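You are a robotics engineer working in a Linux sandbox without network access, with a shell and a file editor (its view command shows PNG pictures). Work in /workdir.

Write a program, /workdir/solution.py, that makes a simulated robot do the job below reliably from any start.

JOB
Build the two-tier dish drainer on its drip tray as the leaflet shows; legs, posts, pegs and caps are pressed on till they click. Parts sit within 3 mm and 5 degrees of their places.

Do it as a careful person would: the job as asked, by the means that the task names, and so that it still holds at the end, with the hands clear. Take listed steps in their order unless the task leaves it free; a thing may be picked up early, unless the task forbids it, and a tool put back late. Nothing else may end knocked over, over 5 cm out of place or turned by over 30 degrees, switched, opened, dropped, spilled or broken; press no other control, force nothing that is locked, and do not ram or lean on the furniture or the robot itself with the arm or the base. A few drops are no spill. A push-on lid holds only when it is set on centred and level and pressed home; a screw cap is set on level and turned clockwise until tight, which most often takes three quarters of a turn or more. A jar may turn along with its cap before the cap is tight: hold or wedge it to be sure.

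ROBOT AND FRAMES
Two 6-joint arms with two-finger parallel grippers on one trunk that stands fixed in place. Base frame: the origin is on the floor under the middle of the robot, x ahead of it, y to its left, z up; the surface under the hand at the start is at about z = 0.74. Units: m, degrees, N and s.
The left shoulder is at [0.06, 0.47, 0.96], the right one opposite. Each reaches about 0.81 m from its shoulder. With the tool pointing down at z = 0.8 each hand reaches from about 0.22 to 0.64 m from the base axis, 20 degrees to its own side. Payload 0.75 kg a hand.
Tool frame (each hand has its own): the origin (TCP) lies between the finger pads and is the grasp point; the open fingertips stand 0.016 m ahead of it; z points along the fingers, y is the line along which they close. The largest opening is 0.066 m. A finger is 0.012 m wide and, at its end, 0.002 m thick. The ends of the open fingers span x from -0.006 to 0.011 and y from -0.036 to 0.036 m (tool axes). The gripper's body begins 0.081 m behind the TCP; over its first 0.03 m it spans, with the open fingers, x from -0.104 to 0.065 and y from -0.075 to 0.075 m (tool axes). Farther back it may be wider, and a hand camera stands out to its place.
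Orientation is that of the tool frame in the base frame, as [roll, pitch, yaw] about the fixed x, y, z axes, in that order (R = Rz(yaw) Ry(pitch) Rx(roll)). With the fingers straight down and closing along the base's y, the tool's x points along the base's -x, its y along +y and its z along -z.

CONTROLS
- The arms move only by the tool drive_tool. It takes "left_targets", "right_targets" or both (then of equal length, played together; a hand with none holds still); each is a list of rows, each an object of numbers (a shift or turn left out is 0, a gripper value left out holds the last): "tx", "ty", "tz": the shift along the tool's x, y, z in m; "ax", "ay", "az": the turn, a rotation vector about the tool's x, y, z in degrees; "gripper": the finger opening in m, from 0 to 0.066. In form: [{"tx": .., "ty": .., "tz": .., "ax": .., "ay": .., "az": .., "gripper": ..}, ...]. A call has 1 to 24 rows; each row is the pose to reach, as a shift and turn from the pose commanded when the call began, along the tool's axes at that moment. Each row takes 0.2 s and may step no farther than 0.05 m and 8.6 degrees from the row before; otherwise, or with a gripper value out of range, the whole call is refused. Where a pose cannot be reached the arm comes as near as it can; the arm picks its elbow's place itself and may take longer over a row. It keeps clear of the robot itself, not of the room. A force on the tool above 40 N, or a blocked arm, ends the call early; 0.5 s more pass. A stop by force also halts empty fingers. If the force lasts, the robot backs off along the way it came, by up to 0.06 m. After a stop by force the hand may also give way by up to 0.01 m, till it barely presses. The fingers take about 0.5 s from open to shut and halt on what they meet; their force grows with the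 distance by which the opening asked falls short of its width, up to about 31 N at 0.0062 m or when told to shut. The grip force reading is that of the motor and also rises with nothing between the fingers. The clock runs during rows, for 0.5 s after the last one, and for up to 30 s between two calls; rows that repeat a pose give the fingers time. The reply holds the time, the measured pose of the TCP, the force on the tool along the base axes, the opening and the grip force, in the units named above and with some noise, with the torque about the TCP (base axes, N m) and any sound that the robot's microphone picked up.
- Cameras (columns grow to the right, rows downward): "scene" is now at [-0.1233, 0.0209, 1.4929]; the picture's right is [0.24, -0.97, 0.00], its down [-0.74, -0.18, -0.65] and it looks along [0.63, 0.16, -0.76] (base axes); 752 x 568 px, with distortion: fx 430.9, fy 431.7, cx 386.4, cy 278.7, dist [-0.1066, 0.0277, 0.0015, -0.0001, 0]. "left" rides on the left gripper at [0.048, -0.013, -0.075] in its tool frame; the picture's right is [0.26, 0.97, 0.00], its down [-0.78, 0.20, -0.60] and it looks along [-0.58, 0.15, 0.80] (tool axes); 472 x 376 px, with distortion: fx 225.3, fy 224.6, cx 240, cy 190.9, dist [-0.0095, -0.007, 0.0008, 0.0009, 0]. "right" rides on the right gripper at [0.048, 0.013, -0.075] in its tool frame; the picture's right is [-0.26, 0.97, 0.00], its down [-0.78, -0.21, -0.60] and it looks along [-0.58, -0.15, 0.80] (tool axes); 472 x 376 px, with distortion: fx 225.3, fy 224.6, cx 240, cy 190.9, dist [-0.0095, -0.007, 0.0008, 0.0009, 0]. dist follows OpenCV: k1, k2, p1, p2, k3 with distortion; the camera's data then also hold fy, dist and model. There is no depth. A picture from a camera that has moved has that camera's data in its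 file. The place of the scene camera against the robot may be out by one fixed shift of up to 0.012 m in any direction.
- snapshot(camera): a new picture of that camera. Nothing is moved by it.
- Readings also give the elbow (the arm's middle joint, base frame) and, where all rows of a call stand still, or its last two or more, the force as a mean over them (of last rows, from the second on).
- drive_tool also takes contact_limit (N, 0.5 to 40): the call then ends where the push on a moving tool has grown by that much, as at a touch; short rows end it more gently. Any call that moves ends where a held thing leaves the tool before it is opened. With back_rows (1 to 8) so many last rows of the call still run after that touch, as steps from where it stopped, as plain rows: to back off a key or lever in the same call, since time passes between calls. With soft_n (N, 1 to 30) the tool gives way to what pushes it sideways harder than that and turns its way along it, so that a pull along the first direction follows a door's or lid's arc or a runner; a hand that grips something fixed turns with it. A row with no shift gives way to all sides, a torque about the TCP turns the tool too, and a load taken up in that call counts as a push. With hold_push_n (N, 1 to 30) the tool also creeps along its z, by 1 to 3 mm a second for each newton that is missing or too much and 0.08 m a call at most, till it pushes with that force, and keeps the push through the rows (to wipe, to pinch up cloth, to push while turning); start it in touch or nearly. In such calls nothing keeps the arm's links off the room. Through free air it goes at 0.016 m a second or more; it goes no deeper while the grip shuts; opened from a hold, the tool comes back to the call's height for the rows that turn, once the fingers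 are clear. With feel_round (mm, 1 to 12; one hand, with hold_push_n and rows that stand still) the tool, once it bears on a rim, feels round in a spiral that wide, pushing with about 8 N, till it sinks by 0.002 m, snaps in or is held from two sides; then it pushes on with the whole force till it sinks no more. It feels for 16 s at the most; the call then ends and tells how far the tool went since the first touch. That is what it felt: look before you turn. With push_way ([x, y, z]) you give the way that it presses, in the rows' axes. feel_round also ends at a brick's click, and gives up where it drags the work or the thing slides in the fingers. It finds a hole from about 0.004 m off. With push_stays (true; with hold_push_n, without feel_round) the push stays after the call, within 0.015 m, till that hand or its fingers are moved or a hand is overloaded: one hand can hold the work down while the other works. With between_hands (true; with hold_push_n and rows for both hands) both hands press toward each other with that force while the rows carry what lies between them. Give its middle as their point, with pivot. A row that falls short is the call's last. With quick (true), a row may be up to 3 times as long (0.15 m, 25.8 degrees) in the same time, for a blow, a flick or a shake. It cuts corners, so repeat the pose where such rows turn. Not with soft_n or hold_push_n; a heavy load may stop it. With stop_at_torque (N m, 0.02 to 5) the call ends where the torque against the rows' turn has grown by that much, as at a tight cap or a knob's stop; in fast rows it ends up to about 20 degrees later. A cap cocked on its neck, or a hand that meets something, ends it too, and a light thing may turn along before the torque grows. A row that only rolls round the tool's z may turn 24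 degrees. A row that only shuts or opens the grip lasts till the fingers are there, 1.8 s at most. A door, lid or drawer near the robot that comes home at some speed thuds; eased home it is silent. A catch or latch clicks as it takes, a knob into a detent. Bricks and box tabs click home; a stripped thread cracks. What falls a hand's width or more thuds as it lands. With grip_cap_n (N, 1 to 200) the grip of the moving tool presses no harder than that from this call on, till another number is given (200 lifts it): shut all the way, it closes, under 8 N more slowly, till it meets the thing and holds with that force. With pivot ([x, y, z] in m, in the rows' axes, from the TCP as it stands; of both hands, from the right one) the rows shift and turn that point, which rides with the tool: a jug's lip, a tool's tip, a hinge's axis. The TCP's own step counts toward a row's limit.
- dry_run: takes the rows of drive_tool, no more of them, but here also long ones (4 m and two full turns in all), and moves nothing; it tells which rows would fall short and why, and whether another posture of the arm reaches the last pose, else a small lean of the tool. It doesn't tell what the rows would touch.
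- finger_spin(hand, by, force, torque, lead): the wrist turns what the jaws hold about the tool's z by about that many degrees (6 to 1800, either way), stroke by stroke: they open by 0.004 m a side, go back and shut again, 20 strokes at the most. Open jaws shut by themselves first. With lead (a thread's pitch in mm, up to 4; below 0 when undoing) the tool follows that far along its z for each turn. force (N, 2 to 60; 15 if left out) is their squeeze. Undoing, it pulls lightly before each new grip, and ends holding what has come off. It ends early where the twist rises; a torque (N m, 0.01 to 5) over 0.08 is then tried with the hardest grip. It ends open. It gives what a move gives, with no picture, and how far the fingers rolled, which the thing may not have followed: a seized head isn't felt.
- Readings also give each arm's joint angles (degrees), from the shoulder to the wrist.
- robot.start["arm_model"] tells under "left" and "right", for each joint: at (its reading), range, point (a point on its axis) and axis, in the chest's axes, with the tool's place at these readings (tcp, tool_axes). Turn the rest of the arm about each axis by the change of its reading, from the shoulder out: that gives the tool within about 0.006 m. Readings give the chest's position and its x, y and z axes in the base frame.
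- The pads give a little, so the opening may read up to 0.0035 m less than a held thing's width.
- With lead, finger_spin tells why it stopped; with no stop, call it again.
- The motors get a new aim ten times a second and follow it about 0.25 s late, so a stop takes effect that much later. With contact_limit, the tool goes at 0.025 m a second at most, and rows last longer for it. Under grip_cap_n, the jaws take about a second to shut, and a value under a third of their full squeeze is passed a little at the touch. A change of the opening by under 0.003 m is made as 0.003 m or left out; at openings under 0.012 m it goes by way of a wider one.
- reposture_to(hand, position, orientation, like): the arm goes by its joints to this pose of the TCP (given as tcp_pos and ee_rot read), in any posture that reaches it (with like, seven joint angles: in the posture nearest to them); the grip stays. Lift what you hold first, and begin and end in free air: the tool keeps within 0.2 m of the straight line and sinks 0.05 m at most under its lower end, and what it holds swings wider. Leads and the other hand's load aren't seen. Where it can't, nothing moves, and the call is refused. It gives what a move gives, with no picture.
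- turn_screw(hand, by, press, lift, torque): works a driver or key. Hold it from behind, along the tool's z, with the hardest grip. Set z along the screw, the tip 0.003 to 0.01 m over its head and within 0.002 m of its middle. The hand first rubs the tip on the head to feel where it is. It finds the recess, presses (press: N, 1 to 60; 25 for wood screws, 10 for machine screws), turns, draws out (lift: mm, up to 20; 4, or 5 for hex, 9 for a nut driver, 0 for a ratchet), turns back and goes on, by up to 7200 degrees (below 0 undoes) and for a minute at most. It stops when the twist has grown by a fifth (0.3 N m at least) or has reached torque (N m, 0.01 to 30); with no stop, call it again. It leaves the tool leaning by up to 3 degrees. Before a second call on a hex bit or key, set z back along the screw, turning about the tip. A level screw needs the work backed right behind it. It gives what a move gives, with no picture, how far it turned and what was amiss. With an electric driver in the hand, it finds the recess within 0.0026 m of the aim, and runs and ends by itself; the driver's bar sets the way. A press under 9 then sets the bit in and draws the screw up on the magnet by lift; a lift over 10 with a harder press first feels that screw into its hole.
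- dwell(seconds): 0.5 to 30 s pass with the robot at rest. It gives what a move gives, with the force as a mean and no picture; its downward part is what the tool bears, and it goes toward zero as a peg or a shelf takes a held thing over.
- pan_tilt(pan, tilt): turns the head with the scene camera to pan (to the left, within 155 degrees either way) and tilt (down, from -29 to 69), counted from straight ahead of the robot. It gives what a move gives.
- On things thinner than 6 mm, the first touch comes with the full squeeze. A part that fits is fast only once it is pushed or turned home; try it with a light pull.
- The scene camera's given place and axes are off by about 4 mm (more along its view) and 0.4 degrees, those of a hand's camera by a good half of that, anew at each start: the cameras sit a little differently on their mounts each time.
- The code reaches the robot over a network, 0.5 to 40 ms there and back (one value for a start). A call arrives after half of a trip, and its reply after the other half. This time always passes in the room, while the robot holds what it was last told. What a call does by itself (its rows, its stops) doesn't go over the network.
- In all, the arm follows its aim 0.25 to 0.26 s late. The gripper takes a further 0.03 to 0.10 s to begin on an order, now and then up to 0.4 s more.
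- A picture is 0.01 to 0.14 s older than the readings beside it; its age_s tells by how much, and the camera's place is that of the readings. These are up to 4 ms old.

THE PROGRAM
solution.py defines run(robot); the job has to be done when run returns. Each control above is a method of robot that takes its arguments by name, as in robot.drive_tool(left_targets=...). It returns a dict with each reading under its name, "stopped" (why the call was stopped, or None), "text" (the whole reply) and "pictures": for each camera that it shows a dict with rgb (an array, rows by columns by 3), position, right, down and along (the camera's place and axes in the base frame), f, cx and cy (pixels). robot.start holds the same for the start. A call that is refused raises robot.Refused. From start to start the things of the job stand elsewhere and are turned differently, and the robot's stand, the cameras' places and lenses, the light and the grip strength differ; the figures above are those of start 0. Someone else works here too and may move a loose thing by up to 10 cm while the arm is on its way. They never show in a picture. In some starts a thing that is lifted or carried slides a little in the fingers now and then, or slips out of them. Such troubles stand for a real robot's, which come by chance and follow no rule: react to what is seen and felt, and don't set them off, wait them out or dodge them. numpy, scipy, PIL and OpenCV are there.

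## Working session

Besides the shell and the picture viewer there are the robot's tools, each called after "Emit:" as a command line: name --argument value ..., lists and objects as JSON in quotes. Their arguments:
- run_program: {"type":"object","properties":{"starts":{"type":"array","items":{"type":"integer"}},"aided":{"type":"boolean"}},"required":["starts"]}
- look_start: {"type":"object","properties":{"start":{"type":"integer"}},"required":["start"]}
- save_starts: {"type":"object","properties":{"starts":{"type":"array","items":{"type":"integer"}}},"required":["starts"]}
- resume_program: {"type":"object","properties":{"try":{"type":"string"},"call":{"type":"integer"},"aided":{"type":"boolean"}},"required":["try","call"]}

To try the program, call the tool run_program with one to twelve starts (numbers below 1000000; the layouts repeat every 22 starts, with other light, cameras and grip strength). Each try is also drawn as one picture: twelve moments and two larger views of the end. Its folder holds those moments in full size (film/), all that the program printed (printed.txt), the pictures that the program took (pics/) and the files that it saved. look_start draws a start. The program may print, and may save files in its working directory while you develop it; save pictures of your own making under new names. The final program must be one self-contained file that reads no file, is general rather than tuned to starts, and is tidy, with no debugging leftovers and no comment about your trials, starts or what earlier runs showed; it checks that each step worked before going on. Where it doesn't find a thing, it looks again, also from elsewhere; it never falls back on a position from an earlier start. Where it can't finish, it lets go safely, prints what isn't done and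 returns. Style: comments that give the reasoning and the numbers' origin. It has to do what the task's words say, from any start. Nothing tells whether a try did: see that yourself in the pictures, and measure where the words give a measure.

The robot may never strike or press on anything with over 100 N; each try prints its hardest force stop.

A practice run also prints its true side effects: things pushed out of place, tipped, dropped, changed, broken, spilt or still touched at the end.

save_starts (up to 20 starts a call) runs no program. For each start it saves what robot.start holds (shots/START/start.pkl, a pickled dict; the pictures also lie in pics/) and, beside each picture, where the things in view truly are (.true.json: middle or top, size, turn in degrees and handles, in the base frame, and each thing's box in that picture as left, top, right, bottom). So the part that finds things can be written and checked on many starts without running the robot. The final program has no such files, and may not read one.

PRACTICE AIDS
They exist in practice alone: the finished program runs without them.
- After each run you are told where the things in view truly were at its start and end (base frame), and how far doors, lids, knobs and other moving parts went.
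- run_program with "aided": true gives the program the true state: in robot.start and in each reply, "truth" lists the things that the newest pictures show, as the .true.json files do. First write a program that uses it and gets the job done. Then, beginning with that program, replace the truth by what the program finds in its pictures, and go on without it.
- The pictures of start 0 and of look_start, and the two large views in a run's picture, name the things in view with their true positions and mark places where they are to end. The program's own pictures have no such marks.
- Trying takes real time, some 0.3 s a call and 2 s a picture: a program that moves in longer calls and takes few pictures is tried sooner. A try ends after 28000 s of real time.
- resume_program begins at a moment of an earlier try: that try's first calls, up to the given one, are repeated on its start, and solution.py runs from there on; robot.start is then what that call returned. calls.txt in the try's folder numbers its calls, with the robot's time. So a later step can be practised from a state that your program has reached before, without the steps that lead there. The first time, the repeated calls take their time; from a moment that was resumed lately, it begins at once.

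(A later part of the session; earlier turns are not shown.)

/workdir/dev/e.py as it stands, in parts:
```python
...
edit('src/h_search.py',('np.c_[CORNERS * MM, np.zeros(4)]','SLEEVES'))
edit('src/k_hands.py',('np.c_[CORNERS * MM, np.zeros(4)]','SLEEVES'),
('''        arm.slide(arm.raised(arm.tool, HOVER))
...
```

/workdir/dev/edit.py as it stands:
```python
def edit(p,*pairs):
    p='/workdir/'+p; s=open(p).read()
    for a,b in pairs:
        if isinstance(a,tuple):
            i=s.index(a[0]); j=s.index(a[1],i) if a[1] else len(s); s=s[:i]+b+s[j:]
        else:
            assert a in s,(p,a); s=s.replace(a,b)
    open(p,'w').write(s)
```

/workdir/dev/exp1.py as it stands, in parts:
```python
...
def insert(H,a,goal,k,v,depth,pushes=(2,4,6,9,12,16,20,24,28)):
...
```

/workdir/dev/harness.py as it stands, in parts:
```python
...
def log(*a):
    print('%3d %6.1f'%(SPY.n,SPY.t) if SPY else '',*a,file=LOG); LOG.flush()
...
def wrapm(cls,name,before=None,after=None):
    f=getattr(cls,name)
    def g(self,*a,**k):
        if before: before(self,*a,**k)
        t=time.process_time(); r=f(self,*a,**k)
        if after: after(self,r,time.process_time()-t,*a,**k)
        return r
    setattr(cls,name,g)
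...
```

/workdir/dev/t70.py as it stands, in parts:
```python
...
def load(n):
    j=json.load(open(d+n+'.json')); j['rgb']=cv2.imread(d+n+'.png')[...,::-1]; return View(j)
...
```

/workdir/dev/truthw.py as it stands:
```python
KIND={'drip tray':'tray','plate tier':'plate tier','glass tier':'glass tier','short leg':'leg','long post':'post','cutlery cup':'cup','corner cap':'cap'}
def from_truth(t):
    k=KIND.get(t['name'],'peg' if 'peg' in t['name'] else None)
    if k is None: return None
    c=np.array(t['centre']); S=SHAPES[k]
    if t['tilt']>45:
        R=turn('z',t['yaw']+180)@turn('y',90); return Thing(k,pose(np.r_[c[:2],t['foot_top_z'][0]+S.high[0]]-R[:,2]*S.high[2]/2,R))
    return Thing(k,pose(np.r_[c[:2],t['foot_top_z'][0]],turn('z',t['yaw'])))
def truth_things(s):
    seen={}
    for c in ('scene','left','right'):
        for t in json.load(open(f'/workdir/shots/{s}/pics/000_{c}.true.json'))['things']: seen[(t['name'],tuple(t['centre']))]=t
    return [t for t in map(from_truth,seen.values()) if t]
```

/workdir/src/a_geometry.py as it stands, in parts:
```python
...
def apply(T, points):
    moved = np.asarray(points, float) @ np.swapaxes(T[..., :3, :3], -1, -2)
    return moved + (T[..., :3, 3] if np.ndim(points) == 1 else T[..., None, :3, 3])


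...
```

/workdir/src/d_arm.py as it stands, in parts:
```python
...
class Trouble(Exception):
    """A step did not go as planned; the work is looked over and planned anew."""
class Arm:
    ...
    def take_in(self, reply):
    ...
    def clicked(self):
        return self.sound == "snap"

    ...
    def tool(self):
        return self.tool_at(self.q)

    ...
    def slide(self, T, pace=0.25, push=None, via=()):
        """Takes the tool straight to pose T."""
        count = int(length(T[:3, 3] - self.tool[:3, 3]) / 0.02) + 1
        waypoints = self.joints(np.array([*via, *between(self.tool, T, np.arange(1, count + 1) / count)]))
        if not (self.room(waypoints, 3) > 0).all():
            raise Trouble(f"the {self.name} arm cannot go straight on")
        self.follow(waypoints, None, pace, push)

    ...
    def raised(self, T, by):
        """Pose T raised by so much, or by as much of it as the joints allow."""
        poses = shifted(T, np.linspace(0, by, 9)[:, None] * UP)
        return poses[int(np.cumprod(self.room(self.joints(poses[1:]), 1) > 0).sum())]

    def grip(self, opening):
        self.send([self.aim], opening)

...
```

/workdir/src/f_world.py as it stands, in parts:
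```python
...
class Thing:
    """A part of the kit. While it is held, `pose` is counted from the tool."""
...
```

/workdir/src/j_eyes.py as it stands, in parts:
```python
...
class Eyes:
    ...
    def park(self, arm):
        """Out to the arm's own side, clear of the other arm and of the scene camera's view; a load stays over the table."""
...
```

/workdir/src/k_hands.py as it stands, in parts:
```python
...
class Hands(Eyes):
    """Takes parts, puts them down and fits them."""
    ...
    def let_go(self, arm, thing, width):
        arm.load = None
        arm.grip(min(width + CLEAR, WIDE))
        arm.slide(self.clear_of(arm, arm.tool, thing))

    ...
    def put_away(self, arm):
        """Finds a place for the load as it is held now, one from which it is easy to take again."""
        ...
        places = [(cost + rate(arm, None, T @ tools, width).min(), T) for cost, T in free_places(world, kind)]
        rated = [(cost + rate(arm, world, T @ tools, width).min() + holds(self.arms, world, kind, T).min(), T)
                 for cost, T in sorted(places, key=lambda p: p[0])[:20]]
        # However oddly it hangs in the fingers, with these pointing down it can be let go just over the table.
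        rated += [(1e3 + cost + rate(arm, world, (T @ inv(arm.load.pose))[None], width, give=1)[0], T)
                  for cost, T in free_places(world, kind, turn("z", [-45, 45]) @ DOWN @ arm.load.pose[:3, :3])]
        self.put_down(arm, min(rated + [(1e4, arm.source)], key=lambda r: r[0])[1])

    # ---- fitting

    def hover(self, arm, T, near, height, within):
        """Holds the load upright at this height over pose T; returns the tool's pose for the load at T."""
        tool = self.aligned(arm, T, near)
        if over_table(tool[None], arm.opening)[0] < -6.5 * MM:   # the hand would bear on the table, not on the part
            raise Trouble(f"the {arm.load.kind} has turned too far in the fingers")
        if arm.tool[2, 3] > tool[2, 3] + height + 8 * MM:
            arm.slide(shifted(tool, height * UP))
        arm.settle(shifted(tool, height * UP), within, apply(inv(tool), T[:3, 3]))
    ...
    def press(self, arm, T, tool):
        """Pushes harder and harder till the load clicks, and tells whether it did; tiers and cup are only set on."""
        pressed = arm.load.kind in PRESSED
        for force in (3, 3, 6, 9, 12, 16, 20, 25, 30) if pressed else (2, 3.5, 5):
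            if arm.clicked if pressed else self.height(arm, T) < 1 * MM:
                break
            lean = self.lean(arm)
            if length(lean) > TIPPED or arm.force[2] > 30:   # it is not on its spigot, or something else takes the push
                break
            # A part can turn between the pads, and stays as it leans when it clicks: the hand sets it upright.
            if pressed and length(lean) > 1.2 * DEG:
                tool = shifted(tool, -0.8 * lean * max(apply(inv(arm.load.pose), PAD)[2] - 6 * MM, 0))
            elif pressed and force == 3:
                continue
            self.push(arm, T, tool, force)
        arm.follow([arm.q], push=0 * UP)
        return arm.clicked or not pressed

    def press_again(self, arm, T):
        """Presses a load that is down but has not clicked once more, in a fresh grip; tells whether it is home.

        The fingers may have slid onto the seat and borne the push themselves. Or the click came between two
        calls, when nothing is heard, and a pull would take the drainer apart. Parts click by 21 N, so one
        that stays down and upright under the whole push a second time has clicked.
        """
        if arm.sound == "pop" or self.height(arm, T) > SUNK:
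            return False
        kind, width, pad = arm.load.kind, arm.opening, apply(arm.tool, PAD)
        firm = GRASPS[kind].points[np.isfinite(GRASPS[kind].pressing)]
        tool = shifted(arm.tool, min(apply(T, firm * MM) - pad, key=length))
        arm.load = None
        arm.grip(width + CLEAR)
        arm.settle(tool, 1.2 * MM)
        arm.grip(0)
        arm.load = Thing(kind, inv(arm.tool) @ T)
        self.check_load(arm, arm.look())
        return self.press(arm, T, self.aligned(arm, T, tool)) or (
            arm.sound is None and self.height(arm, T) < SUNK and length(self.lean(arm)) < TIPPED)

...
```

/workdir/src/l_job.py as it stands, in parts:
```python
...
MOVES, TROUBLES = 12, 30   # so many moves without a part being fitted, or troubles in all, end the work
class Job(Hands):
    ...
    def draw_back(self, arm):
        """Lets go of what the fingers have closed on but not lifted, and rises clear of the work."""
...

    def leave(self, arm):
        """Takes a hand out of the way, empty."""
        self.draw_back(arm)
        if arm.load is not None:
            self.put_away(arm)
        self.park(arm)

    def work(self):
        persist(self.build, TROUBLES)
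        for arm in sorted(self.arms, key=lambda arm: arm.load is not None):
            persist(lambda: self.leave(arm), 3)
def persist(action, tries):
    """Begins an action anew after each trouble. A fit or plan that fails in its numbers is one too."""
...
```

```bash
cd /workdir && cat dev/harness.py dev/build.py dev/lg.sh dev/solution_dev.py; nproc; ls runs | tail -8
```

```text
# dev only: logging around the real program
import glob,pickle,sys,time,json,traceback
for _f in sorted(glob.glob('/workdir/src/*.py')): exec(compile(open(_f).read(),_f,'exec'))
exec(open('/workdir/dev/truthw.py').read())
for _g in GRASPS.values(): _g.leans=np.round(np.degrees(np.arctan2(_g.poses[:,0,2,0]*-1,-_g.poses[:,0,2,2])))
np.set_printoptions(suppress=True,linewidth=200,precision=1); np.seterr(all='ignore')
LOG=open('log.txt','w'); FITS=[]
class Spy:
    def __init__(s,robot): s.r=robot; s.start=robot.start; s.Refused=robot.Refused; s.n=0; s.t=0; s.truth=robot.start.get('truth'); s.pic=None
    def __getattr__(s,name):
        f=getattr(s.r,name)
        def call(**k):
            drop=False
            if name=='drive_tool' and DROP[0]>1: DROP[0]-=1
            elif name=='drive_tool' and DROP[0]:
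                key=list(k)[0]; rows=k[key]; n=FAULT.integers(1,max(len(rows)-2,2)); DROP[0]=0; drop=True
                k={key:[dict(r,gripper=0.066) if i>=n else r for i,r in enumerate(rows[:n+4])]}; log('INJECT drop at row',n,'of',len(rows))
            r=f(**k)
            if drop: r=dict(r,stopped='left the tool')
            if 'heard: snap' in r['text'] and FAULT.random()<CONF.get('deaf',0): r=dict(r,text=r['text'].replace('heard: snap','DEAF'))
            s.n+=1; s.t=r.get('time',s.t); s.last=r
            if r.get('pictures'): s.pic=list(r['pictures'].values())[0]; s.truth=r.get('truth')
            extra=[l for l in r['text'].split('\n') if "joints allow" not in l and not any(l.startswith(p) for p in("left_",'right_','time','chest','head'))]
            if name!='snapshot' and (r['stopped'] or len(extra)>0): log('   [%s] %s | %s'%(name,r['stopped'],' / '.join(extra)[:300]))
            return r
        return call
SPY=None; DROP=[False]; CONF=json.load(open('/workdir/dev/conf.json')); FAULT=None
def log(*a):
    print('%3d %6.1f'%(SPY.n,SPY.t) if SPY else '',*a,file=LOG); LOG.flush()
def six(T): return to_six(T)/np.repeat([MM,DEG],3)
_fit=View.fit
def fit(self,parts,expected,spread,blockers=(),tries=8):
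    t=time.process_time(); f=_fit(self,parts,expected,spread,blockers,tries); names={id(v):k for k,v in SHAPES.items()}
    pk=[(names.get(id(s)),T) for s,T in parts]; bk=[(names.get(id(s)),T) for s,T in blockers]
    im=cv2.resize(self.rgb[...,::-1],None,fx=2,fy=2,interpolation=cv2.INTER_CUBIC)
    try:
        for u in self.project(apply(f.pose,self.visible(f.pose,parts,blockers,2.5)[:,:3])):
            x,y=np.round((u+.5)*2-.5).astype(int); im[y:y+1,x:x+1]=(0,0,255)
    except Exception as e: pass
    n=len(FITS); FITS.append(n); cv2.putText(im,'%d %s %.2f'%(n,pk[-1][0],f.share),(4,18),0,.6,(0,255,0),2); cv2.imwrite('fit%03d.jpg'%n,im,[cv2.IMWRITE_JPEG_QUALITY,92])
    pickle.dump(dict(pic=SPY.pic,pose=self.pose,free=self.free,parts=pk,blockers=bk,expected=expected,spread=spread,fit=f.pose),open('fit%03d.pkl'%n,'wb'))
    log('  fit',n,pk[-1][0],'share %.2f n %d'%(f.share,f.count),'off',six(inv(expected)@f.pose),'%.1fs'%(time.process_time()-t))
    LASTFIT[0]=six(inv(expected)@f.pose)
    return f
LASTFIT=[0]
View.fit=fit
_follow=Arm.follow; MOVELOG=[]
def follow(self,waypoints,opening=None,pace=1.0,push=None):
    b=(self.name,self.reading.copy(),self.aim.copy(),np.array(waypoints)-self.errors[:6],push,self.load.kind if self.load else None,SPY.t)
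    try: _follow(self,waypoints,opening,pace,push)
    finally: MOVELOG.append(b+(self.reading.copy(),None if self.aim is None else self.aim.copy(),self.force.copy(),SPY.t)); len(MOVELOG)%10==0 and pickle.dump(MOVELOG,open('moves.pkl','wb'))
Arm.follow=follow
def spy(robot):
    global SPY
    SPY=Spy(robot); return SPY

_print=print
def print(*a,**k):
    if 'file' in k: return _print(*a,**k)
    e=sys.exc_info()[1]
    if e is not None and not isinstance(e,Trouble): log(traceback.format_exc()); a=('EXC',)+a
    log('PRINT',*a); _print('%.0f'%SPY.t,*a)
def wrapm(cls,name,before=None,after=None):
    f=getattr(cls,name)
    def g(self,*a,**k):
        if before: before(self,*a,**k)
        t=time.process_time(); r=f(self,*a,**k)
        if after: after(self,r,time.process_time()-t,*a,**k)
        return r
    setattr(cls,name,g)
def true_near(thing):
    th=[t for t in (SPY.truth or []) if from_truth(t) and from_truth(t).kind==thing.kind]
    if not th: return None
    t=min(th,key=lambda t:length(np.array(t['centre'])-thing.middle)); d=(np.array(t['centre'])-thing.middle)*1e3; return '%s tilt %d'%(d,t['tilt']) if length(d)<50 else None
wrapm(Job,'move',before=lambda s,t,m,seat=None:log('===== MOVE',t.kind,t.middle*1e3,'axis',t.pose[:3,2],' > '.join('%s lean %d at %s%s to %s'%(a.name,GRASPS[t.kind].leans[k],GRASPS[t.kind].points[k].astype(int).tolist(),'' if np.isfinite(GRASPS[t.kind].pressing[k]) else ' tip','seat' if T is None else str(np.round(T[:3,3]*1e3).astype(int).tolist())+str(np.round(T[:3,2],1).tolist())) for a,k,T in m),'' if seat is None else seat[:3,3]*1e3))
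wrapm(Hands,'twist',before=lambda s,t,a,tools,w:log('===== TWIST',a.name,t.kind,t.middle*1e3,'heading %.0f radial %.0f skew %.0f'%(heading(t.pose[:3,2]),heading(t.middle-a.origin),90-angle(tools[0][:3,1],UP))))
wrapm(Hands,'put_away',before=lambda s,a:log('===== PUT AWAY',a.load.kind))
wrapm(Eyes,'travel',before=lambda s,a,*x:a.load is not None and FAULT.random()<CONF['drop'].get(a.load.kind,0) and [s.park(o) for o in s.arms if o is not a] and DROP.__setitem__(0,FAULT.integers(1,CONF.get('late',1)+1)))
wrapm(Eyes,'search_closely',before=lambda s,n:any(map(s.missing,STEPS)) and log('===== SEARCH',n))
wrapm(Eyes,'see_loose',after=lambda s,r,dt,a,t:log(' loose',t.middle*1e3,'hd %.0f lead %.2f'%(heading(t.pose[:3,2]),t.lead),'truth-',true_near(t)))
wrapm(Eyes,'see_load',after=lambda s,r,dt,a,v:PRESS[0] is None and log(' load open %.1f'%(a.opening*1e3),'F %.0f'%a.reply[a.name+'_finger_force'],'truth-',true_near(Thing(a.load.kind,a.tool@a.load.pose))))
wrapm(Eyes,'calibrate',after=lambda s,r,dt,a:log('errors',a.errors[:6],a.errors[6:9]*1e3,a.errors[9:12]/DEG,a.errors[12:]*1e3))
wrapm(Eyes,'take_stock',after=lambda s,r,dt,*a,**k:any(map(s.missing,STEPS)) and log('stock %.0fs'%dt,k,{k:s.missing(k) for k in STEPS if s.missing(k)}))
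wrapm(Hands,'close_on',after=lambda s,r,dt,a,*x:log(' closed %.1f'%(a.opening*1e3),'off',six(inv(r)@a.tool),'q',a.q))
wrapm(Hands,'check_seat',after=lambda s,r,dt,a:log(' SEAT',s.built[-1].kind,LASTFIT[0],'truth-',true_near(s.drainer[-1])))
PRESS=[None]
wrapm(Hands,'feed',before=lambda s,a,T,tool:(PRESS.__setitem__(0,T),state(a,'start q %s'%a.q)),after=lambda s,r,dt,*a:r is None and (PRESS.__setitem__(0,None),log(' NOT FED')))
wrapm(Hands,'press',after=lambda s,r,dt,*a:(PRESS.__setitem__(0,None),log(' pressed',r)))
wrapm(Hands,'press_again',before=lambda s,a,T:(PRESS.__setitem__(0,T),log(' AGAIN')),after=lambda s,r,dt,*a:(PRESS.__setitem__(0,None),log(' AGAIN ->',r)))
wrapm(Job,'recover',before=lambda s:PRESS.__setitem__(0,None))
def state(a,what):
    off=inv(PRESS[0])@a.tool@a.load.pose; log('  ',what,'at',off[:3,3]*1e3,'axis',off[:2,2]/DEG,'F',a.force,'open %.1f'%(a.opening*1e3))
wrapm(Hands,'push',after=lambda s,r,dt,a,T,tool,force:state(a,'push %s'%force))
_find=Search.find
def find(self,*a,**k):
    View.fit=_fit
    try: return _find(self,*a,**k)
    finally: View.fit=fit
Search.find=find
_lodged=Search.find_lodged
def find_lodged(self,kind,known,seat):
    View.fit=_fit; t=time.process_time()
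    try: r=_lodged(self,kind,known,seat)
    finally: View.fit=fit
    tr=[(x['centre'],x['tilt'],x['yaw']) for x in SPY.truth or [] if x['name']==kind]
    log(' LODGED',[(x.middle*1e3,angle(x.pose[:3,2],UP).round(),heading(x.pose[:3,0]).round()) for x in r],'truth',tr,'%.0fs'%(time.process_time()-t))
    pickle.dump(dict(pic=SPY.pic,pose=self.view.pose,free=self.view.free,kind=kind,known=[(x.kind,x.pose) for x in known],truth=tr),open('lodged%d.pkl'%SPY.n,'wb'))
    return r
Search.find_lodged=find_lodged
_undone=Job.undone
Job.undone=lambda s:{} if len(s.built)>CONF.get('stop',99) else _undone(s)
def save_state(J):
    seats=[(k,[i for i,x in enumerate(STEPS[k]) if x is b.pose][0]) if b.kind!='tray' else None for b in J.built for k in [b.kind]]
    d=dict(job={k:v for k,v in J.__dict__.items() if k not in('recover','robot','arms','calibration','built','loose','doubted','clutter')},
      arms=[{k:v for k,v in a.__dict__.items() if k not in('robot','errors','load')} for a in J.arms],values=J.calibration.values,spread=J.calibration.spread,seats=seats,
      loose=[(t.kind,t.pose,t.lead) for t in J.loose],clutter=J.clutter.__dict__,t=SPY.t)
    for a in d['arms']: a['reply']={k:v for k,v in a['reply'].items() if k!='pictures'}
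    d['clutter']={k:(v.astype(np.float16) if v.dtype==float else v) for k,v in d['clutter'].items()}
    pickle.dump(d,open('state%d.pkl'%SPY.n,'wb')); log('STATE',SPY.n)
def load_state(J,path):
    d=pickle.load(open(path,'rb')); J.__dict__.update(d['job']); J.calibration.values[:]=d['values']; J.calibration.spread=d['spread']
    for a,x in zip(J.arms,d['arms']): a.__dict__.update(x)
    J.built=[Thing('tray',np.eye(4)) if x is None else Thing(x[0],STEPS[x[0]][x[1]]) for x in d['seats']]; J.loose=[Thing(*x) for x in d['loose']]
    J.clutter=Clutter.__new__(Clutter); J.clutter.__dict__.update({k:(v.astype(float) if v.dtype==np.float16 else v) for k,v in d['clutter'].items()})
wrapm(Job,'advance',before=lambda s,k:save_state(s))
def run(robot):
    global FAULT
    FAULT=np.random.default_rng(int(robot.start['pictures']['scene']['rgb'].sum()) if robot.start['time']<1 else CONF.get('seed',1)+len(glob.glob('/workdir/runs/*')))
    J=Job(spy(robot))
    if robot.start['time']>1 and open('/workdir/dev/resume.txt').read().startswith('fresh'):
        x,y,yaw,ox,oy=map(float,open('/workdir/dev/resume.txt').read().split()[1:]); J.calibration.place[:]=x,y,yaw
        J.built=[Thing('tray',np.eye(4))]+[Thing(k,s) for k in STEPS for s in STEPS[k] if not (k=='cap' and length((J.calibration.tray@s)[:2,3]-(ox,oy))<0.02)]
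        for a in J.arms: a.reset_aim()
        S=Search(J.scene(0)); J.take_stock(S); J.clutter=Clutter(S,J.loose+J.drainer); J.troubled.add('cap')
    elif robot.start['time']>1:
        path=min(open('/workdir/dev/resume.txt').read().split(),key=lambda p:abs(pickle.load(open(p,'rb'))['t']-robot.start['time'])); load_state(J,path); SPY.n=int(path.split('state')[-1][:-4]); log('resumed',path,robot.start['time'])
        prep=Job.recover; first=[1]
        J.recover=lambda:first.pop() if first else prep(J)
    try: J.work()
    except BaseException: log(traceback.format_exc()); print('CRASH',traceback.format_exc()[-300:])
    try:
        if SPY.truth is not None and not J.undone(): J.travel(J.arms[0],J.viewpoints(J.arms[0],np.tile(J.drainer[-6].middle,(900,1)),np.random.default_rng(0))[0]); J.arms[0].look(); log('FINAL',[(t['name'],t['centre'],t['tilt']) for t in SPY.truth if t['tilt']]); J.park(J.arms[0])
    except Exception as e: log('final',e)
    print('built',len(J.built)-1,'of 18, cpu %.0f'%time.process_time())
import glob
parts=[open(f).read().strip('\n') for f in sorted(glob.glob('/workdir/src/*.py'))]
open('/workdir/solution.py','w').write(parts[0]+'\n'+'\n\n\n'.join(parts[1:])+'\n')
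#!/bin/bash
# lg.sh run t0 t1 [pattern] [max]
awk -v a=$2 -v b=$3 '$2>=a && $2<=b' /workdir/runs/$1/log.txt | grep -v "   fit \|STATE" | grep -E "${4:-.}" | cut -c1-190 | head -${5:-40}
exec(open('/workdir/dev/harness.py').read())
2
042_start514
043_start511
044_start511
045_start514
046_start522
046_start523
046_start524
046_start525
```

```bash
cd /workdir && for r in 523 524; do echo == $r; grep -n "PRINT" runs/046_start$r/log.txt | head -3; n=$(grep -n "PRINT" runs/046_start$r/log.txt | head -1 | cut -d: -f1); sed -n "$((n-50)),$((n+3))p" runs/046_start$r/log.txt | grep -v "  fit" | cut -c1-170; done
```

```text
== 523
34: 65  175.7 PRINT Looking the work over: the leg is not where it was
178:209  365.6 PRINT Looking the work over: the left hand has no room
430:467  742.7 PRINT Looking the work over: the right hand has no room
== 524
212:254  455.4 PRINT Looking the work over: the right arm stopped: stopped in row 5 (right hand): the force on the tool passed its limit at 40 N (the readings are from after the stop); the commanded pose is now the measured one
265:266  482.7 PRINT Looking the work over: the right hand has no room
290:271  491.4 PRINT Looking the work over: the right hand has no room
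220  428.6    [drive_tool] None | DEAF
221  428.6    push 9 at [ 0.5 -1.7 -0.1] axis [-0.5 -0.6] F [-1.4 -0.4 14.4] open 19.8
223  429.8    push 12 at [ 0.5 -1.8 -0.1] axis [-0.8 -0.8] F [-1.  -0.4 18. ] open 19.8
225  431.1    push 16 at [ 0.4 -1.9 -0.2] axis [-1.1 -1.4] F [-1.6 -1.4 23.8] open 19.8
227  432.3    push 20 at [ 0.5 -1.8 -0. ] axis [-1.2 -1.6] F [-2.1 -0.3 28. ] open 19.8
229  433.8    push 25 at [ 0.3 -2.6 -0. ] axis [-1.1 -1.1] F [ 0.5  0.4 29.6] open 19.8
231  435.2    push 30 at [ 0.  -3.8 -0.3] axis [-0.4 -0.6] F [ 4.1  2.6 29.6] open 19.8
232  436.6  pressed False
232  436.6  AGAIN
239  444.1    push 3 at [ 0.8 -0.4  0.2] axis [-2.  -2.8] F [-3.4 -1.9  9.2] open 19.6
241  445.3    push 3 at [ 1.  -0.2  0.2] axis [-2. -3.] F [-3.2 -0.3 10.3] open 19.6
243  446.8    push 6 at [ 1.1 -0.   0.2] axis [-2.1 -3. ] F [-5.1 -1.2 13.9] open 19.6
245  448.0    push 9 at [ 1.1 -0.   0.3] axis [-2.  -3.1] F [-4.  -0.7 16.1] open 19.6
247  449.2    push 12 at [1.1 0.  0.4] axis [-2.  -3.2] F [-5.8 -1.7 20.5] open 19.6
249  450.4    push 16 at [ 1.2 -0.   0.5] axis [-2.1 -3.1] F [-4.6  1.4 24.1] open 19.6
251  451.6    push 20 at [1.3 0.2 0.6] axis [-2.1 -3.2] F [-5.4 -0.8 28.2] open 19.6
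253  453.0    push 25 at [ 0.2 -2.7 -0.1] axis [-0.6 -0.6] F [ 1.2  3.8 24.2] open 19.8
254  455.4    [drive_tool] stopped in row 5 (right hand): the force on the tool passed its limit at 40 N (the readings are from after the stop); the commanded pose is now
254  455.4 PRINT Looking the work over: the right arm stopped: stopped in row 5 (right hand): the force on the tool passed its limit at 40 N (the readings are from after 
255  456.1    [reposture_to] None | stops so far: 1, the hardest at 40 N
256  457.8    [drive_tool] None | stops so far: 1, the hardest at 40 N
257  463.2    [drive_tool] None | stops so far: 1, the hardest at 40 Nsed: invalid option -- '1'
Usage: sed [OPTION]... {script-only-if-no-other-script} [input-file]...

  -n, --quiet, --silent
                 suppress automatic printing of pattern space
      --debug
                 annotate program execution
  -e script, --expression=script
                 add the script to the commands to be executed
  -f script-file, --file=script-file
                 add the contents of script-file to the commands to be executed
  --follow-symlinks
                 follow symlinks when processing in place
  -i[SUFFIX], --in-place[=SUFFIX]
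                 edit files in place (makes backup if SUFFIX supplied)
  -l N, --line-length=N
                 specify the desired line-wrap length for the 'l' command
  --posix
                 disable all GNU extensions.
  -E, -r, --regexp-extended
                 use extended regular expressions in the script
                 (for portability use POSIX -E).
  -s, --separate
                 consider files as separate rather than as a single,
                 continuous long stream.
      --sandbox
                 operate in sandbox mode (disable e/r/w commands).
  -u, --unbuffered
                 load minimal amounts of data from the input files and flush
                 the output buffers more often
  -z, --null-data
                 separate lines by NUL characters
      --help     display this help and exit
      --version  output version information and exit

If no -e, --expression, -f, or --file option is given, then the first
non-option argument is taken as the sed script to interpret.  All
remaining arguments are names of input files; if no input files are
specified, then the standard input is read.

GNU sed home page: <https://www.gnu.org/software/sed/>.
General help using GNU software: <https://www.gnu.org/gethelp/>.
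```

```bash
cd /workdir && r=523; n=$(grep -n "passed its limit" runs/046_start$r/log.txt | head -1 | cut -d: -f1); sed -n "$((n-70)),$((n+3))p" runs/046_start$r/log.txt | grep -v "  fit" | cut -c1-170; for r in 522 525; do grep -A60 "AGAIN$" runs/046_start$r/log.txt | grep -E "push (16|20|25|30)|AGAIN" | cut -c1-120 | head -30; done
```

```text
641 1037.0    push 25 at [-0.1  1.   0.4] axis [-2.1  3.4] F [ 1.4  2.4 30.4] open 22.7
642 1038.6  pressed False
642 1038.6  AGAIN
649 1046.2    push 6 at [-0.1  2.   0.8] axis [-0.2  0.3] F [ 0.2 -0.1 12.7] open 22.7
651 1047.6    push 9 at [-0.4  1.9  0.8] axis [-0.9  0.9] F [-2.3 -1.4 14.3] open 22.7
653 1049.0    push 12 at [0.4 1.1 1. ] axis [ 0.7 -0.8] F [-2.7 -2.9 16.7] open 22.7
655 1050.5    push 16 at [0.2 1.2 1.1] axis [ 1.  -1.3] F [-3.3 -3.7 21.4] open 22.7
657 1052.0    push 20 at [0.9 0.6 1.2] axis [-0.3 -0.1] F [-1.1 -1.7 26.5] open 22.7
659 1053.7    push 25 at [0.9 0.5 1. ] axis [-0.9  0.4] F [ 0.1  0.4 29.2] open 22.7
661 1055.3    push 30 at [0.9 0.4 1.1] axis [-1.5  1. ] F [-1.1 -1.9 38.1] open 22.7
662 1057.0  pressed False
662 1057.0  AGAIN -> True
665 1059.4  SEAT cap [ 1.2  1.1  1.5  0.7 -0.4  0.1] truth- [ 0.6  0.  -0.2] tilt 0
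665 1059.4 STATE 665
666 1059.4 ===== MOVE cap [528.6 350.8 750.5] axis [0. 0. 1.] left lean 12 at [0, 0, 10] to seat [-145.    65.   195.7]
670 1072.8  loose [527.8 351.9 749.8] hd -92 lead 0.00 truth- [ 1.2 -0.9  1.2] tilt 0
673 1077.3  closed 22.7 off [ 0.1  0.7  0.8 -0.2  0.1 -0.1] q [-17.9  39.7  91.6  14.8  43.4 -67.7]
675 1079.3  load open 22.7 F 33 truth- [ 1.4 -0.9 -0.6] tilt 0
678 1085.5  load open 22.4 F 32 truth- [ 0.8 -0.4 -0.5] tilt 2
678 1085.5  load open 22.4 F 32 truth- [ 0.9 -0.4 -0.6] tilt 2
680 1087.4  load open 22.4 F 33 truth- [ 1.  -0.7 -0.6] tilt 3
682 1091.4    start q [-27.3  39.4  48.2   3.9  85.7 -27.8] at [-0.8 -0.1 14.6] axis [ 0.2 -0.1] F [-4.   2.8 -1.6] open 22.4
685 1093.9    push 2 at [ 0.6 -2.6  5.7] axis [-0.  -1.1] F [ 1.6 -0.3  1.6] open 22.4
686 1095.6    [drive_tool] None | DEAF
687 1095.6    push 6 at [0.1 0.7 0.8] axis [-0.3 -3.6] F [-1.2  0.8 12.3] open 22.7
689 1096.8    push 9 at [0.1 1.1 0.6] axis [-0.2 -4.3] F [ 0.2 -0.6 15.5] open 22.4
691 1098.1    push 12 at [-0.   1.1  0.4] axis [-0.2 -4.8] F [-1.   0.6 17.9] open 22.4
693 1099.6    push 16 at [-0.1  1.4  0.3] axis [-0.1 -5.2] F [-1.9  1.  22.9] open 22.4
695 1101.0    push 20 at [-0.2  1.7 -0. ] axis [-0.1 -5.5] F [-1.5  0.3 27.9] open 22.4
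697 1102.5    push 25 at [-0.2  1.5 -0.1] axis [ 0.  -5.7] F [-2.   1.6 30.9] open 22.4
698 1104.0  pressed False
698 1104.0  AGAIN
704 1109.4    push 6 at [-0.5  1.  -0. ] axis [-0. -1.] F [-2.3  1.1 11.2] open 22.4
706 1110.6    push 9 at [-0.4  1.4 -0.3] axis [-0.1 -1.5] F [ 1.   0.5 15.3] open 22.4
708 1111.8    push 12 at [-0.6  1.3 -0.1] axis [ 0.1 -1.7] F [-3.5  2.  18.4] open 22.4
710 1113.3    push 16 at [-0.8  1.4 -0.3] axis [ 0.2 -2. ] F [-3.   1.8 21.4] open 22.4
712 1114.7    push 20 at [-0.7  2.1 -0.5] axis [ 0.2 -2.5] F [-1.7  1.2 28. ] open 22.4
714 1116.2    push 25 at [-1.1  2.8 -1.5] axis [ 0.4 -2.4] F [-3.2  1.1 29.4] open 22.4
715 1117.6    [drive_tool] stopped in row 4 (left hand): the force on the tool passed its limit at 41 N (the readings are from after the stop); the commanded pose is now 
715 1117.6 PRINT Looking the work over: the left arm stopped: stopped in row 4 (left hand): the force on the tool passed its limit at 41 N (the readings are from after th
716 1118.3    [reposture_to] None | stops so far: 1, the hardest at 41 N
717 1120.1    [drive_tool] None | stops so far: 1, the hardest at 41 N
200  376.7  AGAIN
215  386.5    push 16 at [-0.5 -2.4 -0.3] axis [0.4 2.2] F [ 0.9  1.  20.6] open 19.8
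217  387.8    push 20 at [-0.6 -2.5 -0.4] axis [0.4 2.3] F [ 2.7  2.1 26.4] open 19.8
219  389.2    push 25 at [-0.6 -2.4 -0.6] axis [0.5 2.3] F [ 1.5  0.6 30.5] open 19.8
220  390.7  AGAIN -> True
320  541.6  AGAIN
332  551.6    push 16 at [-0.3  1.1  0.9] axis [-0.1  0.3] F [-4.8  5.8 21.4] open 19.4
334  553.2    push 20 at [0.  2.1 0.7] axis [-0.2  0.4] F [-2.2  2.3 30.6] open 19.4
335  554.6  AGAIN -> True
428  704.1  AGAIN
443  717.1    push 16 at [0.5 1.4 0.8] axis [-0.8 -0.7] F [-6.1  8.1 27. ] open 19.6
445  718.5    push 20 at [0.  1.1 0.9] axis [-0.6 -0.6] F [-6.8  7.7 29.1] open 19.6
447  720.0    push 25 at [0.6 1.5 0.9] axis [-0.9 -0.8] F [-5.7  7.2 32.3] open 19.6
448  721.5  AGAIN -> True
642 1037.1  AGAIN
653 1045.6    push 16 at [-0.9  2.4 -0.8] axis [ 0.4 -0.9] F [ 0.2  0.7 22.5] open 19.9
655 1047.2    push 20 at [-1.1  2.6 -0.8] axis [ 0.4 -1. ] F [-0.4 -0.9 26.6] open 19.9
657 1048.7    push 25 at [ 0.   6.1 -1. ] axis [-0.5 -4.3] F [-0.9  0.1 30.4] open 19.9
658 1050.1  AGAIN -> True
117  241.4  AGAIN
134  255.8    push 16 at [ 2.3 -0.8 -2.1] axis [-2.3  2.1] F [ 0.3 -0.4 22.2] open 19.9
136  257.3    push 20 at [ 2.4 -0.2 -2. ] axis [-2.3  1.6] F [ 2.   1.6 27.1] open 19.9
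138  258.9    push 25 at [ 2.6 -0.3 -1.8] axis [-2.3  1.6] F [ 3.   3.9 30.7] open 19.9
139  260.7  AGAIN -> True
201  353.6  AGAIN
214  362.8    push 16 at [-0.7  1.1 -0. ] axis [ 1.6 -1.9] F [ 0.7 -0.3 23.3] open 19.8
216  364.3    push 20 at [-0.8  1.2 -0.1] axis [ 1.7 -2.2] F [ 0.2 -0.7 29.2] open 19.8
218  365.7    push 25 at [-0.9  1.3 -0. ] axis [ 1.8 -2.3] F [ 0.4 -0.3 34.4] open 19.8
219  367.2  AGAIN -> True
253  416.0    push 16 at [ 0.5 -1.9 -0.6] axis [-0.3  2.4] F [-2.4 -2.  22.9] open 19.7
255  417.2    push 20 at [ 0.8 -1.9 -0.5] axis [-0.4  2.5] F [-2.6 -2.  26.9] open 19.7
257  418.7    push 25 at [ 0.8 -1.8 -0.5] axis [-0.4  2.4] F [-1.4 -0.6 32.6] open 19.7
258  419.9  AGAIN
274  431.1    push 16 at [-0.1 -1.  -0.6] axis [-0.2  2.6] F [ 1.3  0.2 21.1] open 19.8
276  432.3    push 20 at [ 0.1 -1.1 -0.6] axis [-0.2  2.6] F [ 2.6  0.8 24.7] open 19.8
278  433.8    push 25 at [ 0.1 -1.2 -0.5] axis [-0.3  2.7] F [ 3.1  1.5 30.4] open 19.8
279  435.0  AGAIN -> True
541  873.9  AGAIN
552  882.0    push 16 at [ 0.8 -0.5 -0. ] axis [-1.2  1.3] F [-1.8 -1.2 21.2] open 19.6
554  883.5    push 20 at [ 0.8 -0.6  0.1] axis [-1.2  1.5] F [-1.4 -0.5 24.8] open 19.6
556  885.0    push 25 at [ 1.1 -0.9 -0.1] axis [-1.1  1.9] F [ 0.6  0.7 31.7] open 19.7
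557  886.5  AGAIN -> True
```

```bash
cd /workdir && python - <<'EOF'
import sys; sys.path.insert(0,'dev')
from edit import edit
edit('src/k_hands.py',
('''        """Pushes harder and harder till the load clicks, and tells whether it did; tiers and cup are only set on."""
        pressed = arm.load.kind in PRESSED
        for force in (3, 3, 6, 9, 12, 16, 20, 25, 30) if pressed else (2, 3.5, 5):
''','''        """Pushes harder and harder till the load clicks, and tells whether it did; tiers and cup are only set on.

        Parts click by a reading of 21 N. The last step reads about 28 N; more would slide them between the pads.
        """
        pressed = arm.load.kind in PRESSED
        for force in (3, 3, 6, 9, 12, 16, 20) if pressed else (2, 3.5, 5):
'''),
('''arm.force[2] > 30:''','''arm.force[2] > 27:'''),
('''calls, when nothing is heard, and a pull would take the drainer apart. Parts click by 21 N, so one
        that stays down and upright under the whole push a second time has clicked.''',
'''calls, when nothing is heard, and a pull would take the drainer apart. A part that stays down and
        upright under the whole push a second time has clicked.'''),
('''    # ---- fitting
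''','''    def lay_down(self, arm):
        """The last resort for a load that finds no place: it is lowered onto whatever is under it."""
        arm.touch_down(apply(arm.tool @ arm.load.pose, arm.load.shape.corners)[:, 2].min() - TABLE)
        self.let_go(arm, Thing(arm.load.kind, arm.tool @ arm.load.pose), arm.opening + 1 * MM)

    # ---- fitting
'''))
edit('src/d_arm.py',
('''    def grip(self, opening):
''','''    def touch_down(self, by):
        """Goes straight down by so much at most, and ends at a touch."""
        steps = np.linspace(0, -by, 25)[1:, None] * self.tool[2, :3]
        rows = [dict(zip(("tx", "ty", "tz"), map(float, step))) for step in steps]
        self.take_in(self.robot.drive_tool(**{self.name + "_targets": rows, "contact_limit": 6}))
        self.aim, self.unsure = self.reading, True

    def grip(self, opening):
'''))
edit('src/l_job.py',
('''    def leave(self, arm):
        """Takes a hand out of the way, empty."""
        self.draw_back(arm)
        if arm.load is not None:
            self.put_away(arm)
        self.park(arm)
''','''    def leave(self, arm):
        """Takes a hand out of the way, empty."""
        self.draw_back(arm)
        if arm.load is not None:
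            persist(lambda: self.put_away(arm), 1)
        if arm.load is not None:
            self.lay_down(arm)
        self.draw_back(arm)
        self.park(arm)
'''))
EOF
cat src/j_eyes.py
```

```text
# ---------------------------------------------------------------- looking and moving

SURPRISE = 45   # chi-square in six dimensions beyond which a fit does not agree with the calibration


class Eyes:
    """Keeps the calibration and the things' places up to date, and moves the arms among them."""

    def __init__(self, robot):
        self.robot, self.pan = robot, None
        self.arms = [Arm(robot, "left"), Arm(robot, "right")]
        self.clutter = None
        self.troubled = set()   # the kinds of which a part may have fallen
        self.forget()

    def forget(self):
        self.calibration = Calibration(self.arms)
        self.loose = []
        self.doubted = []   # what a closer look did not bear out
        self.built = []     # these count from the tray

    @property
    def drainer(self):
        return [Thing(part.kind, self.calibration.tray @ part.pose) for part in self.built]

    @property
    def world(self):
        return World(self.loose + self.drainer, self.clutter)

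    def missing(self, kind):
        held = [arm.load for arm in self.arms if arm.load is not None]
        return len(STEPS[kind]) - sum(t.kind == kind for t in self.loose + self.built + held)

    def travel(self, arm, goal, opening=None):
        """Takes the arm to these joints, with the other one out of the way."""
        for other in self.arms:
            if other is not arm:
                self.park(other)
        self.drive(arm, goal, opening)

    def drive(self, arm, goal, opening=None):
        """The less room there is, the slower; a load is carried gently."""
        width = arm.opening if opening is None else max(opening, arm.opening)
        for (spare, pace), strays in itertools.product(((0.022, 1.0), (0.010, 0.5), (0.003, 0.25)), (0, 200)):
            way = route(arm, self.world, arm.q, goal, width, spare, strays)
            if way is not None:
                # The arm runs 0.25 s late and would cut corners, so it halts at each.
                return arm.follow(np.repeat(way, 2, 0)[:-1], opening, min(pace, 1 if arm.load is None else 0.4))
        raise Trouble(f"there is no way for the {arm.name} arm")

    def park(self, arm):
        """Out to the arm's own side, clear of the other arm and of the scene camera's view; a load stays over the table."""
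        spots, outward = grid((0.4, 0.34), (0.5, 0.4, 0.3), (1.05, 1.14)), 5
        if arm.load is None:
            spots, outward = grid([0.2], [0.66], [1.05]), 55
        q = arm.joints(pose(spots * (1, arm.side, 1), turn("z", outward * arm.side) @ DOWN))
        goal = q[np.argmax(np.minimum(self.world.slack(arm, q, arm.opening, arm.load, coarse=True), 0.022))]
        if np.abs(arm.q - goal).max() > 8:
            self.drive(arm, goal)

    def viewpoints(self, arm, targets, random):
        """Safe postures from which the hand camera sees one of these points each, from 0.19 to 0.36 m."""
        count, outward = len(targets), heading(targets - arm.origin)
        R = (turn("z", outward + random.uniform(-75, 75, count)) @ turn("y", random.uniform(-55, 5, count))
             @ DOWN @ turn("z", random.uniform(-140, 140, count)))
        # The camera aims with the part of its picture that lies beside the fingers.
        sight = arm.eye[:3, 3] + random.uniform(0.19, 0.36, (count, 1)) * unit((-0.35, 0.1 * arm.side, 1))
        q = arm.joints(pose(targets - (R @ sight[..., None])[..., 0], R))
        q = q[arm.room(q) > 8]
        return q[(self.world.slack(arm, q, WIDE, coarse=True) > 0.02) & (arm.tool_at(q)[:, 2, 3] > TABLE + 0.1)][:120]

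    # ---- the drainer

    def fit_drainer(self, view, camera, play, in_the_way, tries=8):
        """Fits what is built so far to a picture; a fit that agrees with the calibration refines it."""
        expected, _, spread = self.calibration.expect(camera, play)
        fit = view.fit([(part.shape, part.pose) for part in self.built], expected, 2.25 * spread,
                       blockers(view, in_the_way), tries)
        # Right fits find 0.6 to 0.8 of the edges, wrong ones about 0.2.
        if fit.share > 0.58 and fit.count > 150 and self.calibration.surprise(camera, play, fit) > SURPRISE:
            self.calibration.loosen_tray(3 * MM, 1.5)   # it has been pushed a little
        least = 0.52 if len(self.built) == 1 else 0.45   # the bare tray has few edges to tell it by
        fit.good = fit.share > least and fit.count > 60 and self.calibration.surprise(camera, play, fit) < SURPRISE
        if fit.good:
            self.calibration.surprise(camera, play, fit, update=True)
            view.pose = camera()
        return fit

    def see_drainer(self, arm, view):
        """The fit of the drainer in this hand's picture."""
        held = [] if arm.load is None else [Thing(arm.load.kind, arm.tool @ arm.load.pose)]
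        return self.fit_drainer(view, lambda: arm.camera, self.calibration.play(arm.tool), self.loose + held,
                                40 if arm.views < 2 else 8)

    def calibrate(self, arm):
        """Looks at the tray from those postures that tell most about the arm's errors."""
        cal, random = self.calibration, np.random.default_rng(arm.looks)
        q = self.viewpoints(arm, apply(cal.tray, random.uniform(-1, 1, (1500, 3)) * (0.08, 0.03, 0)), random)
        slopes = [cal.slope(lambda: inv(arm.tool_at(r + arm.errors[:6]) @ arm.eye) @ cal.tray)[1] for r in q]
        plays = [cal.play(T) for T in arm.tool_at(q)]
        failed, left = 0, list(range(len(q)))
        while arm.views < VIEWS:
            if failed == 3 or not left:
                self.forget()   # the tray has been moved, or an earlier fit was wrong
                raise Trouble(f"the {arm.name} camera does not find the tray")
            gains = np.array([np.linalg.slogdet(np.eye(6) + np.linalg.solve(plays[i], slopes[i] @ cal.spread @ slopes[i].T))[1]
                              for i in left])
            # Until one picture has been fitted the hand may be centimetres off, so it stays high.
            merit = gains - np.abs(q[left] - arm.q).max(1) / 200 if arm.views else arm.tool_at(q[left])[:, 2, 3]
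            self.travel(arm, q[left.pop(np.argmax(merit))], WIDE)
            good = self.see_drainer(arm, arm.look()).good
            arm.views, failed = arm.views + good, failed + (not good)

    # ---- the table

    def scene(self, pan):
        """A picture of the scene camera, with the arms masked; the drainer is found in it anew."""
        if pan != self.pan:
            self.robot.pan_tilt(pan=pan, tilt=52)   # at this tilt it sees both edges of the table
            self.pan = pan
        view = View(self.robot.snapshot(camera="scene")["pictures"]["scene"])
        given, cal = view.pose, self.calibration
        view.pose = cal.scene_camera(given)
        for arm in self.arms:
            for hull in arm.hulls():
                view.cover(apply(inv(view.pose), hull))

        def fitted():
            return self.fit_drainer(view, lambda: cal.scene_camera(given), spread_of(0.7 * MM, 0.15), self.loose)

        fit = fitted() if self.built else None
        if fit is None or not fit.good and fit.count > 200:
            tray = self.find_tray(view)
            if tray is not None:
                self.built = self.built or [Thing("tray", np.eye(4))]
                cal.place[:] = *tray[:2, 3], heading(tray[:3, 0])
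                cal.loosen_tray(0.01, 2)
                fitted()
        return view

    def find_tray(self, view):
        """The tray's pose: bare by its colour, built upon by a wide search round where it stood."""
        if len(self.built) < 6:
            found = Search(view).find("tray", 1, [])
            return found[0].pose if found else None
        fit = view.fit([(part.shape, part.pose) for part in self.built], inv(view.pose) @ self.calibration.tray,
                       spread_of((0.04, 0.04, 0.001), (0.2, 0.2, 8)), tries=30)
        return view.pose @ fit.pose if fit.share > 0.5 else None

    def take_stock(self, search):
        """Strikes out the loose things that a picture shows to be gone, and looks for all that are missing."""
        self.loose = [t for t in self.loose if not search.misses(t, self.world.without(t).things)]
        things = self.drainer
        # The large and gaudy things come first, so that no dark corner of theirs passes for a leg.
        for kind in ("plate tier", "glass tier", "cup", "post", "peg", "cap", "leg"):
            if self.missing(kind) and kind in self.troubled and not is_round(kind):
                self.loose += search.find_lodged(kind, self.loose + things, self.calibration.tray @ STEPS[kind][0])
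            elif self.missing(kind):
                supports = [t for t in things if t.kind in FLOORS and is_round(kind)]   # a part may have fallen on them
                self.loose += search.find(kind, self.missing(kind), self.loose + things, self.doubted, supports)

    def survey(self):
        """Looks the table over with the arms out of the way, turning the head if something is missing."""
        for arm in self.arms:
            self.park(arm)
        searches = []
        for pan in (0, 25, -25):
            search = Search(self.scene(pan))
            if self.built:
                searches.append(search)
                self.take_stock(search)
                if not any(map(self.missing, STEPS)):
                    break
        if not searches:
            raise Trouble("the tray is not to be seen")
        if len(self.built) == 1:   # later the drainer hides too much
            self.clutter = Clutter(searches[0], self.loose + self.drainer)

    def search_closely(self, looks):
        """Looks for what is missing with the hand cameras, first where the scene camera cannot see."""
        if not any(map(self.missing, STEPS)):
            return
        spots = grid(np.arange(EDGE, 0.8, 0.02), np.arange(-0.7, 0.71, 0.02), [TABLE + 0.01])
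        spots = spots[self.world.distance(spots) > 5 * MM]
        tops = [apply(t.pose, grid((-0.1, 0, 0.1), (-0.05, 0.05), [0.03])) for t in self.drainer if t.kind in FLOORS]
        spots = np.vstack([spots] + tops)

        def in_sight(view, camera):
            seen = view.shows(apply(inv(camera), spots))
            for t in self.world.things:
                seen[seen] = ~t.shape.hides(apply(inv(t.pose), camera[:3, 3]), apply(inv(t.pose), spots[seen]), 3 * MM)
            return seen

        view, choices = self.scene(0), []
        worth = np.where(in_sight(view, view.pose), 1.0, 30.0)
        worth[-sum(map(len, tops)):] = 30.0
        for arm in self.arms:
            random = np.random.default_rng(arm.looks)
            arm.grip(WIDE)
            view = arm.look()
            for q in self.viewpoints(arm, random.choice(spots, 1500, p=worth / worth.sum()), random):
                camera = arm.tool_at(q) @ arm.eye
                choices.append((arm, q, in_sight(view, camera) & (length(spots - camera[:3, 3]) < 0.42)))
        for _ in range(looks):
            if not any(map(self.missing, STEPS)):
                break
            arm, q, seen = max(choices, key=lambda choice: worth @ choice[2])
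            worth[seen] /= 10
            self.travel(arm, q)
            self.take_stock(Search(arm.look()))

    # ---- close looks

    def see_loose(self, arm, thing):
        """Finds a loose thing near where it is thought to be."""
        search, others = Search(arm.look()), self.world.without(thing).things
        # A post may stand on its board or beside it, and a fallen part lies on ribs or slats.
        lowest = apply(thing.pose, thing.shape.corners)[:, 2].min()
        exact = thing.kind != "post" and lowest < TABLE + 3 * MM
        shifts, turns = (5, 5, 0.8 if exact else 4), (0.5, 0.5, 8)
        fallen = thing.kind in self.troubled
        if fallen and not is_round(thing.kind):
            shifts, turns = (6, 6, 6), (2, 2, 4)
        if fallen and thing.kind == "cap":
            floors = [TABLE] + [t.pose[2, 3] + FLOORS[t.kind] for t in self.drainer if t.kind in FLOORS]
            share, seen = search.refit_cap(thing, others, shifts, min(floors, key=lambda z: abs(z - lowest)))
        else:
            share, seen = search.refit(thing, others, shifts, turns, flipped=fallen and thing.kind == "cup")
        # Right fits find 0.6 to 0.95 of the edges; a tier that is off by a slat finds half of them.
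        if share < (0.48 if is_round(thing.kind) else 0.58) or search.misses(seen, []):
            self.loose.remove(thing)
            self.doubted.append(thing)
            raise Trouble(f"the {thing.kind} is not where it was")
        thing.pose, thing.lead = seen.pose, seen.lead

    def see_load(self, arm, view):
        """Finds the held part, and tells whether it did. Between flat pads it can slide and swivel."""
        load, in_the_way = arm.load, blockers(view, self.drainer)

        def fitted(swivel, slide):
            T = pose(PAD, turn("y", swivel)) @ pose(-PAD) @ load.pose
            spread = about(T, PAD, (slide, 0.7, slide), (1.2, slide + 1, 1.2))
            return view.fit([(load.shape, np.eye(4))], inv(arm.eye) @ T, spread, in_the_way)

        def merit(other):   # seen from its end, a part fits nearly as well 10 mm farther off
            slid = length(apply(arm.eye @ other.pose @ inv(load.pose), PAD) - PAD)
            return other.share * ramp(other.count, 20, 60) - 0.01 * slid / MM + 0.08 * (other is fit)

        fit = fitted(0, 2)
        if fit.share < 0.65:
            swivels = range(-120, 121, 15) if is_round(load.kind) else (-15, 0, 15)
            fit = max([fit] + [fitted(swivel, 5) for swivel in swivels], key=merit)
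        if fit.share > 0.35:
            load.pose = arm.eye @ fit.pose
        return fit.share > 0.35
```

```bash
cd /workdir && python - <<'EOF'
import sys; sys.path.insert(0,'dev')
from edit import edit
edit('src/l_job.py',
('''    def leave(self, arm):
        """Takes a hand out of the way, empty."""
        self.draw_back(arm)
        if arm.load is not None:
            persist(lambda: self.put_away(arm), 1)
        if arm.load is not None:
            self.lay_down(arm)
        self.draw_back(arm)
        self.park(arm)
''','''    def empty(self, arm):
        self.draw_back(arm)
        if arm.load is not None:
            self.put_away(arm)

    def leave(self, arm):
        """Takes a hand out of the way, empty."""
        persist(lambda: self.empty(arm), 3)
        if arm.load is not None:
            self.lay_down(arm)
            self.draw_back(arm)
        self.park(arm)
'''))
edit('dev/harness.py',
('''def run(robot):
''','''if CONF.get('laydown'):
    def _no(self,arm,*a):
        self.idle=99; raise Trouble('forced')
    def _fit_on(self,arm,seat):
        if len(self.built)>CONF['laydown']: arm.slide(arm.raised(arm.tool,0.05)); Hands.put_away=_no; _no(self,arm)
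        _real_fit_on(self,arm,seat)
    _real_fit_on=Hands.fit_on; Hands.fit_on=_fit_on; TROUBLES=2
    wrapm(Hands,'lay_down',before=lambda s,a:log('LAY DOWN',a.tool[:3,3]*1e3),after=lambda s,r,dt,a:log('LAID',a.tool[:3,3]*1e3))
    wrapm(Arm,'touch_down',after=lambda a,r,dt,by:log('touched',by,a.tool[:3,3]*1e3,a.force))
def run(robot):
'''))
EOF
echo '{"drop":{},"deaf":0.6,"laydown":3}' > dev/conf.json; cp dev/solution_dev.py solution.py; python dev/build.py && cp solution.py dev/solution_v2.py && python -c "import ast;ast.parse(open('solution.py').read())" && cp dev/solution_dev.py solution.py
```

```text
(no output)
```

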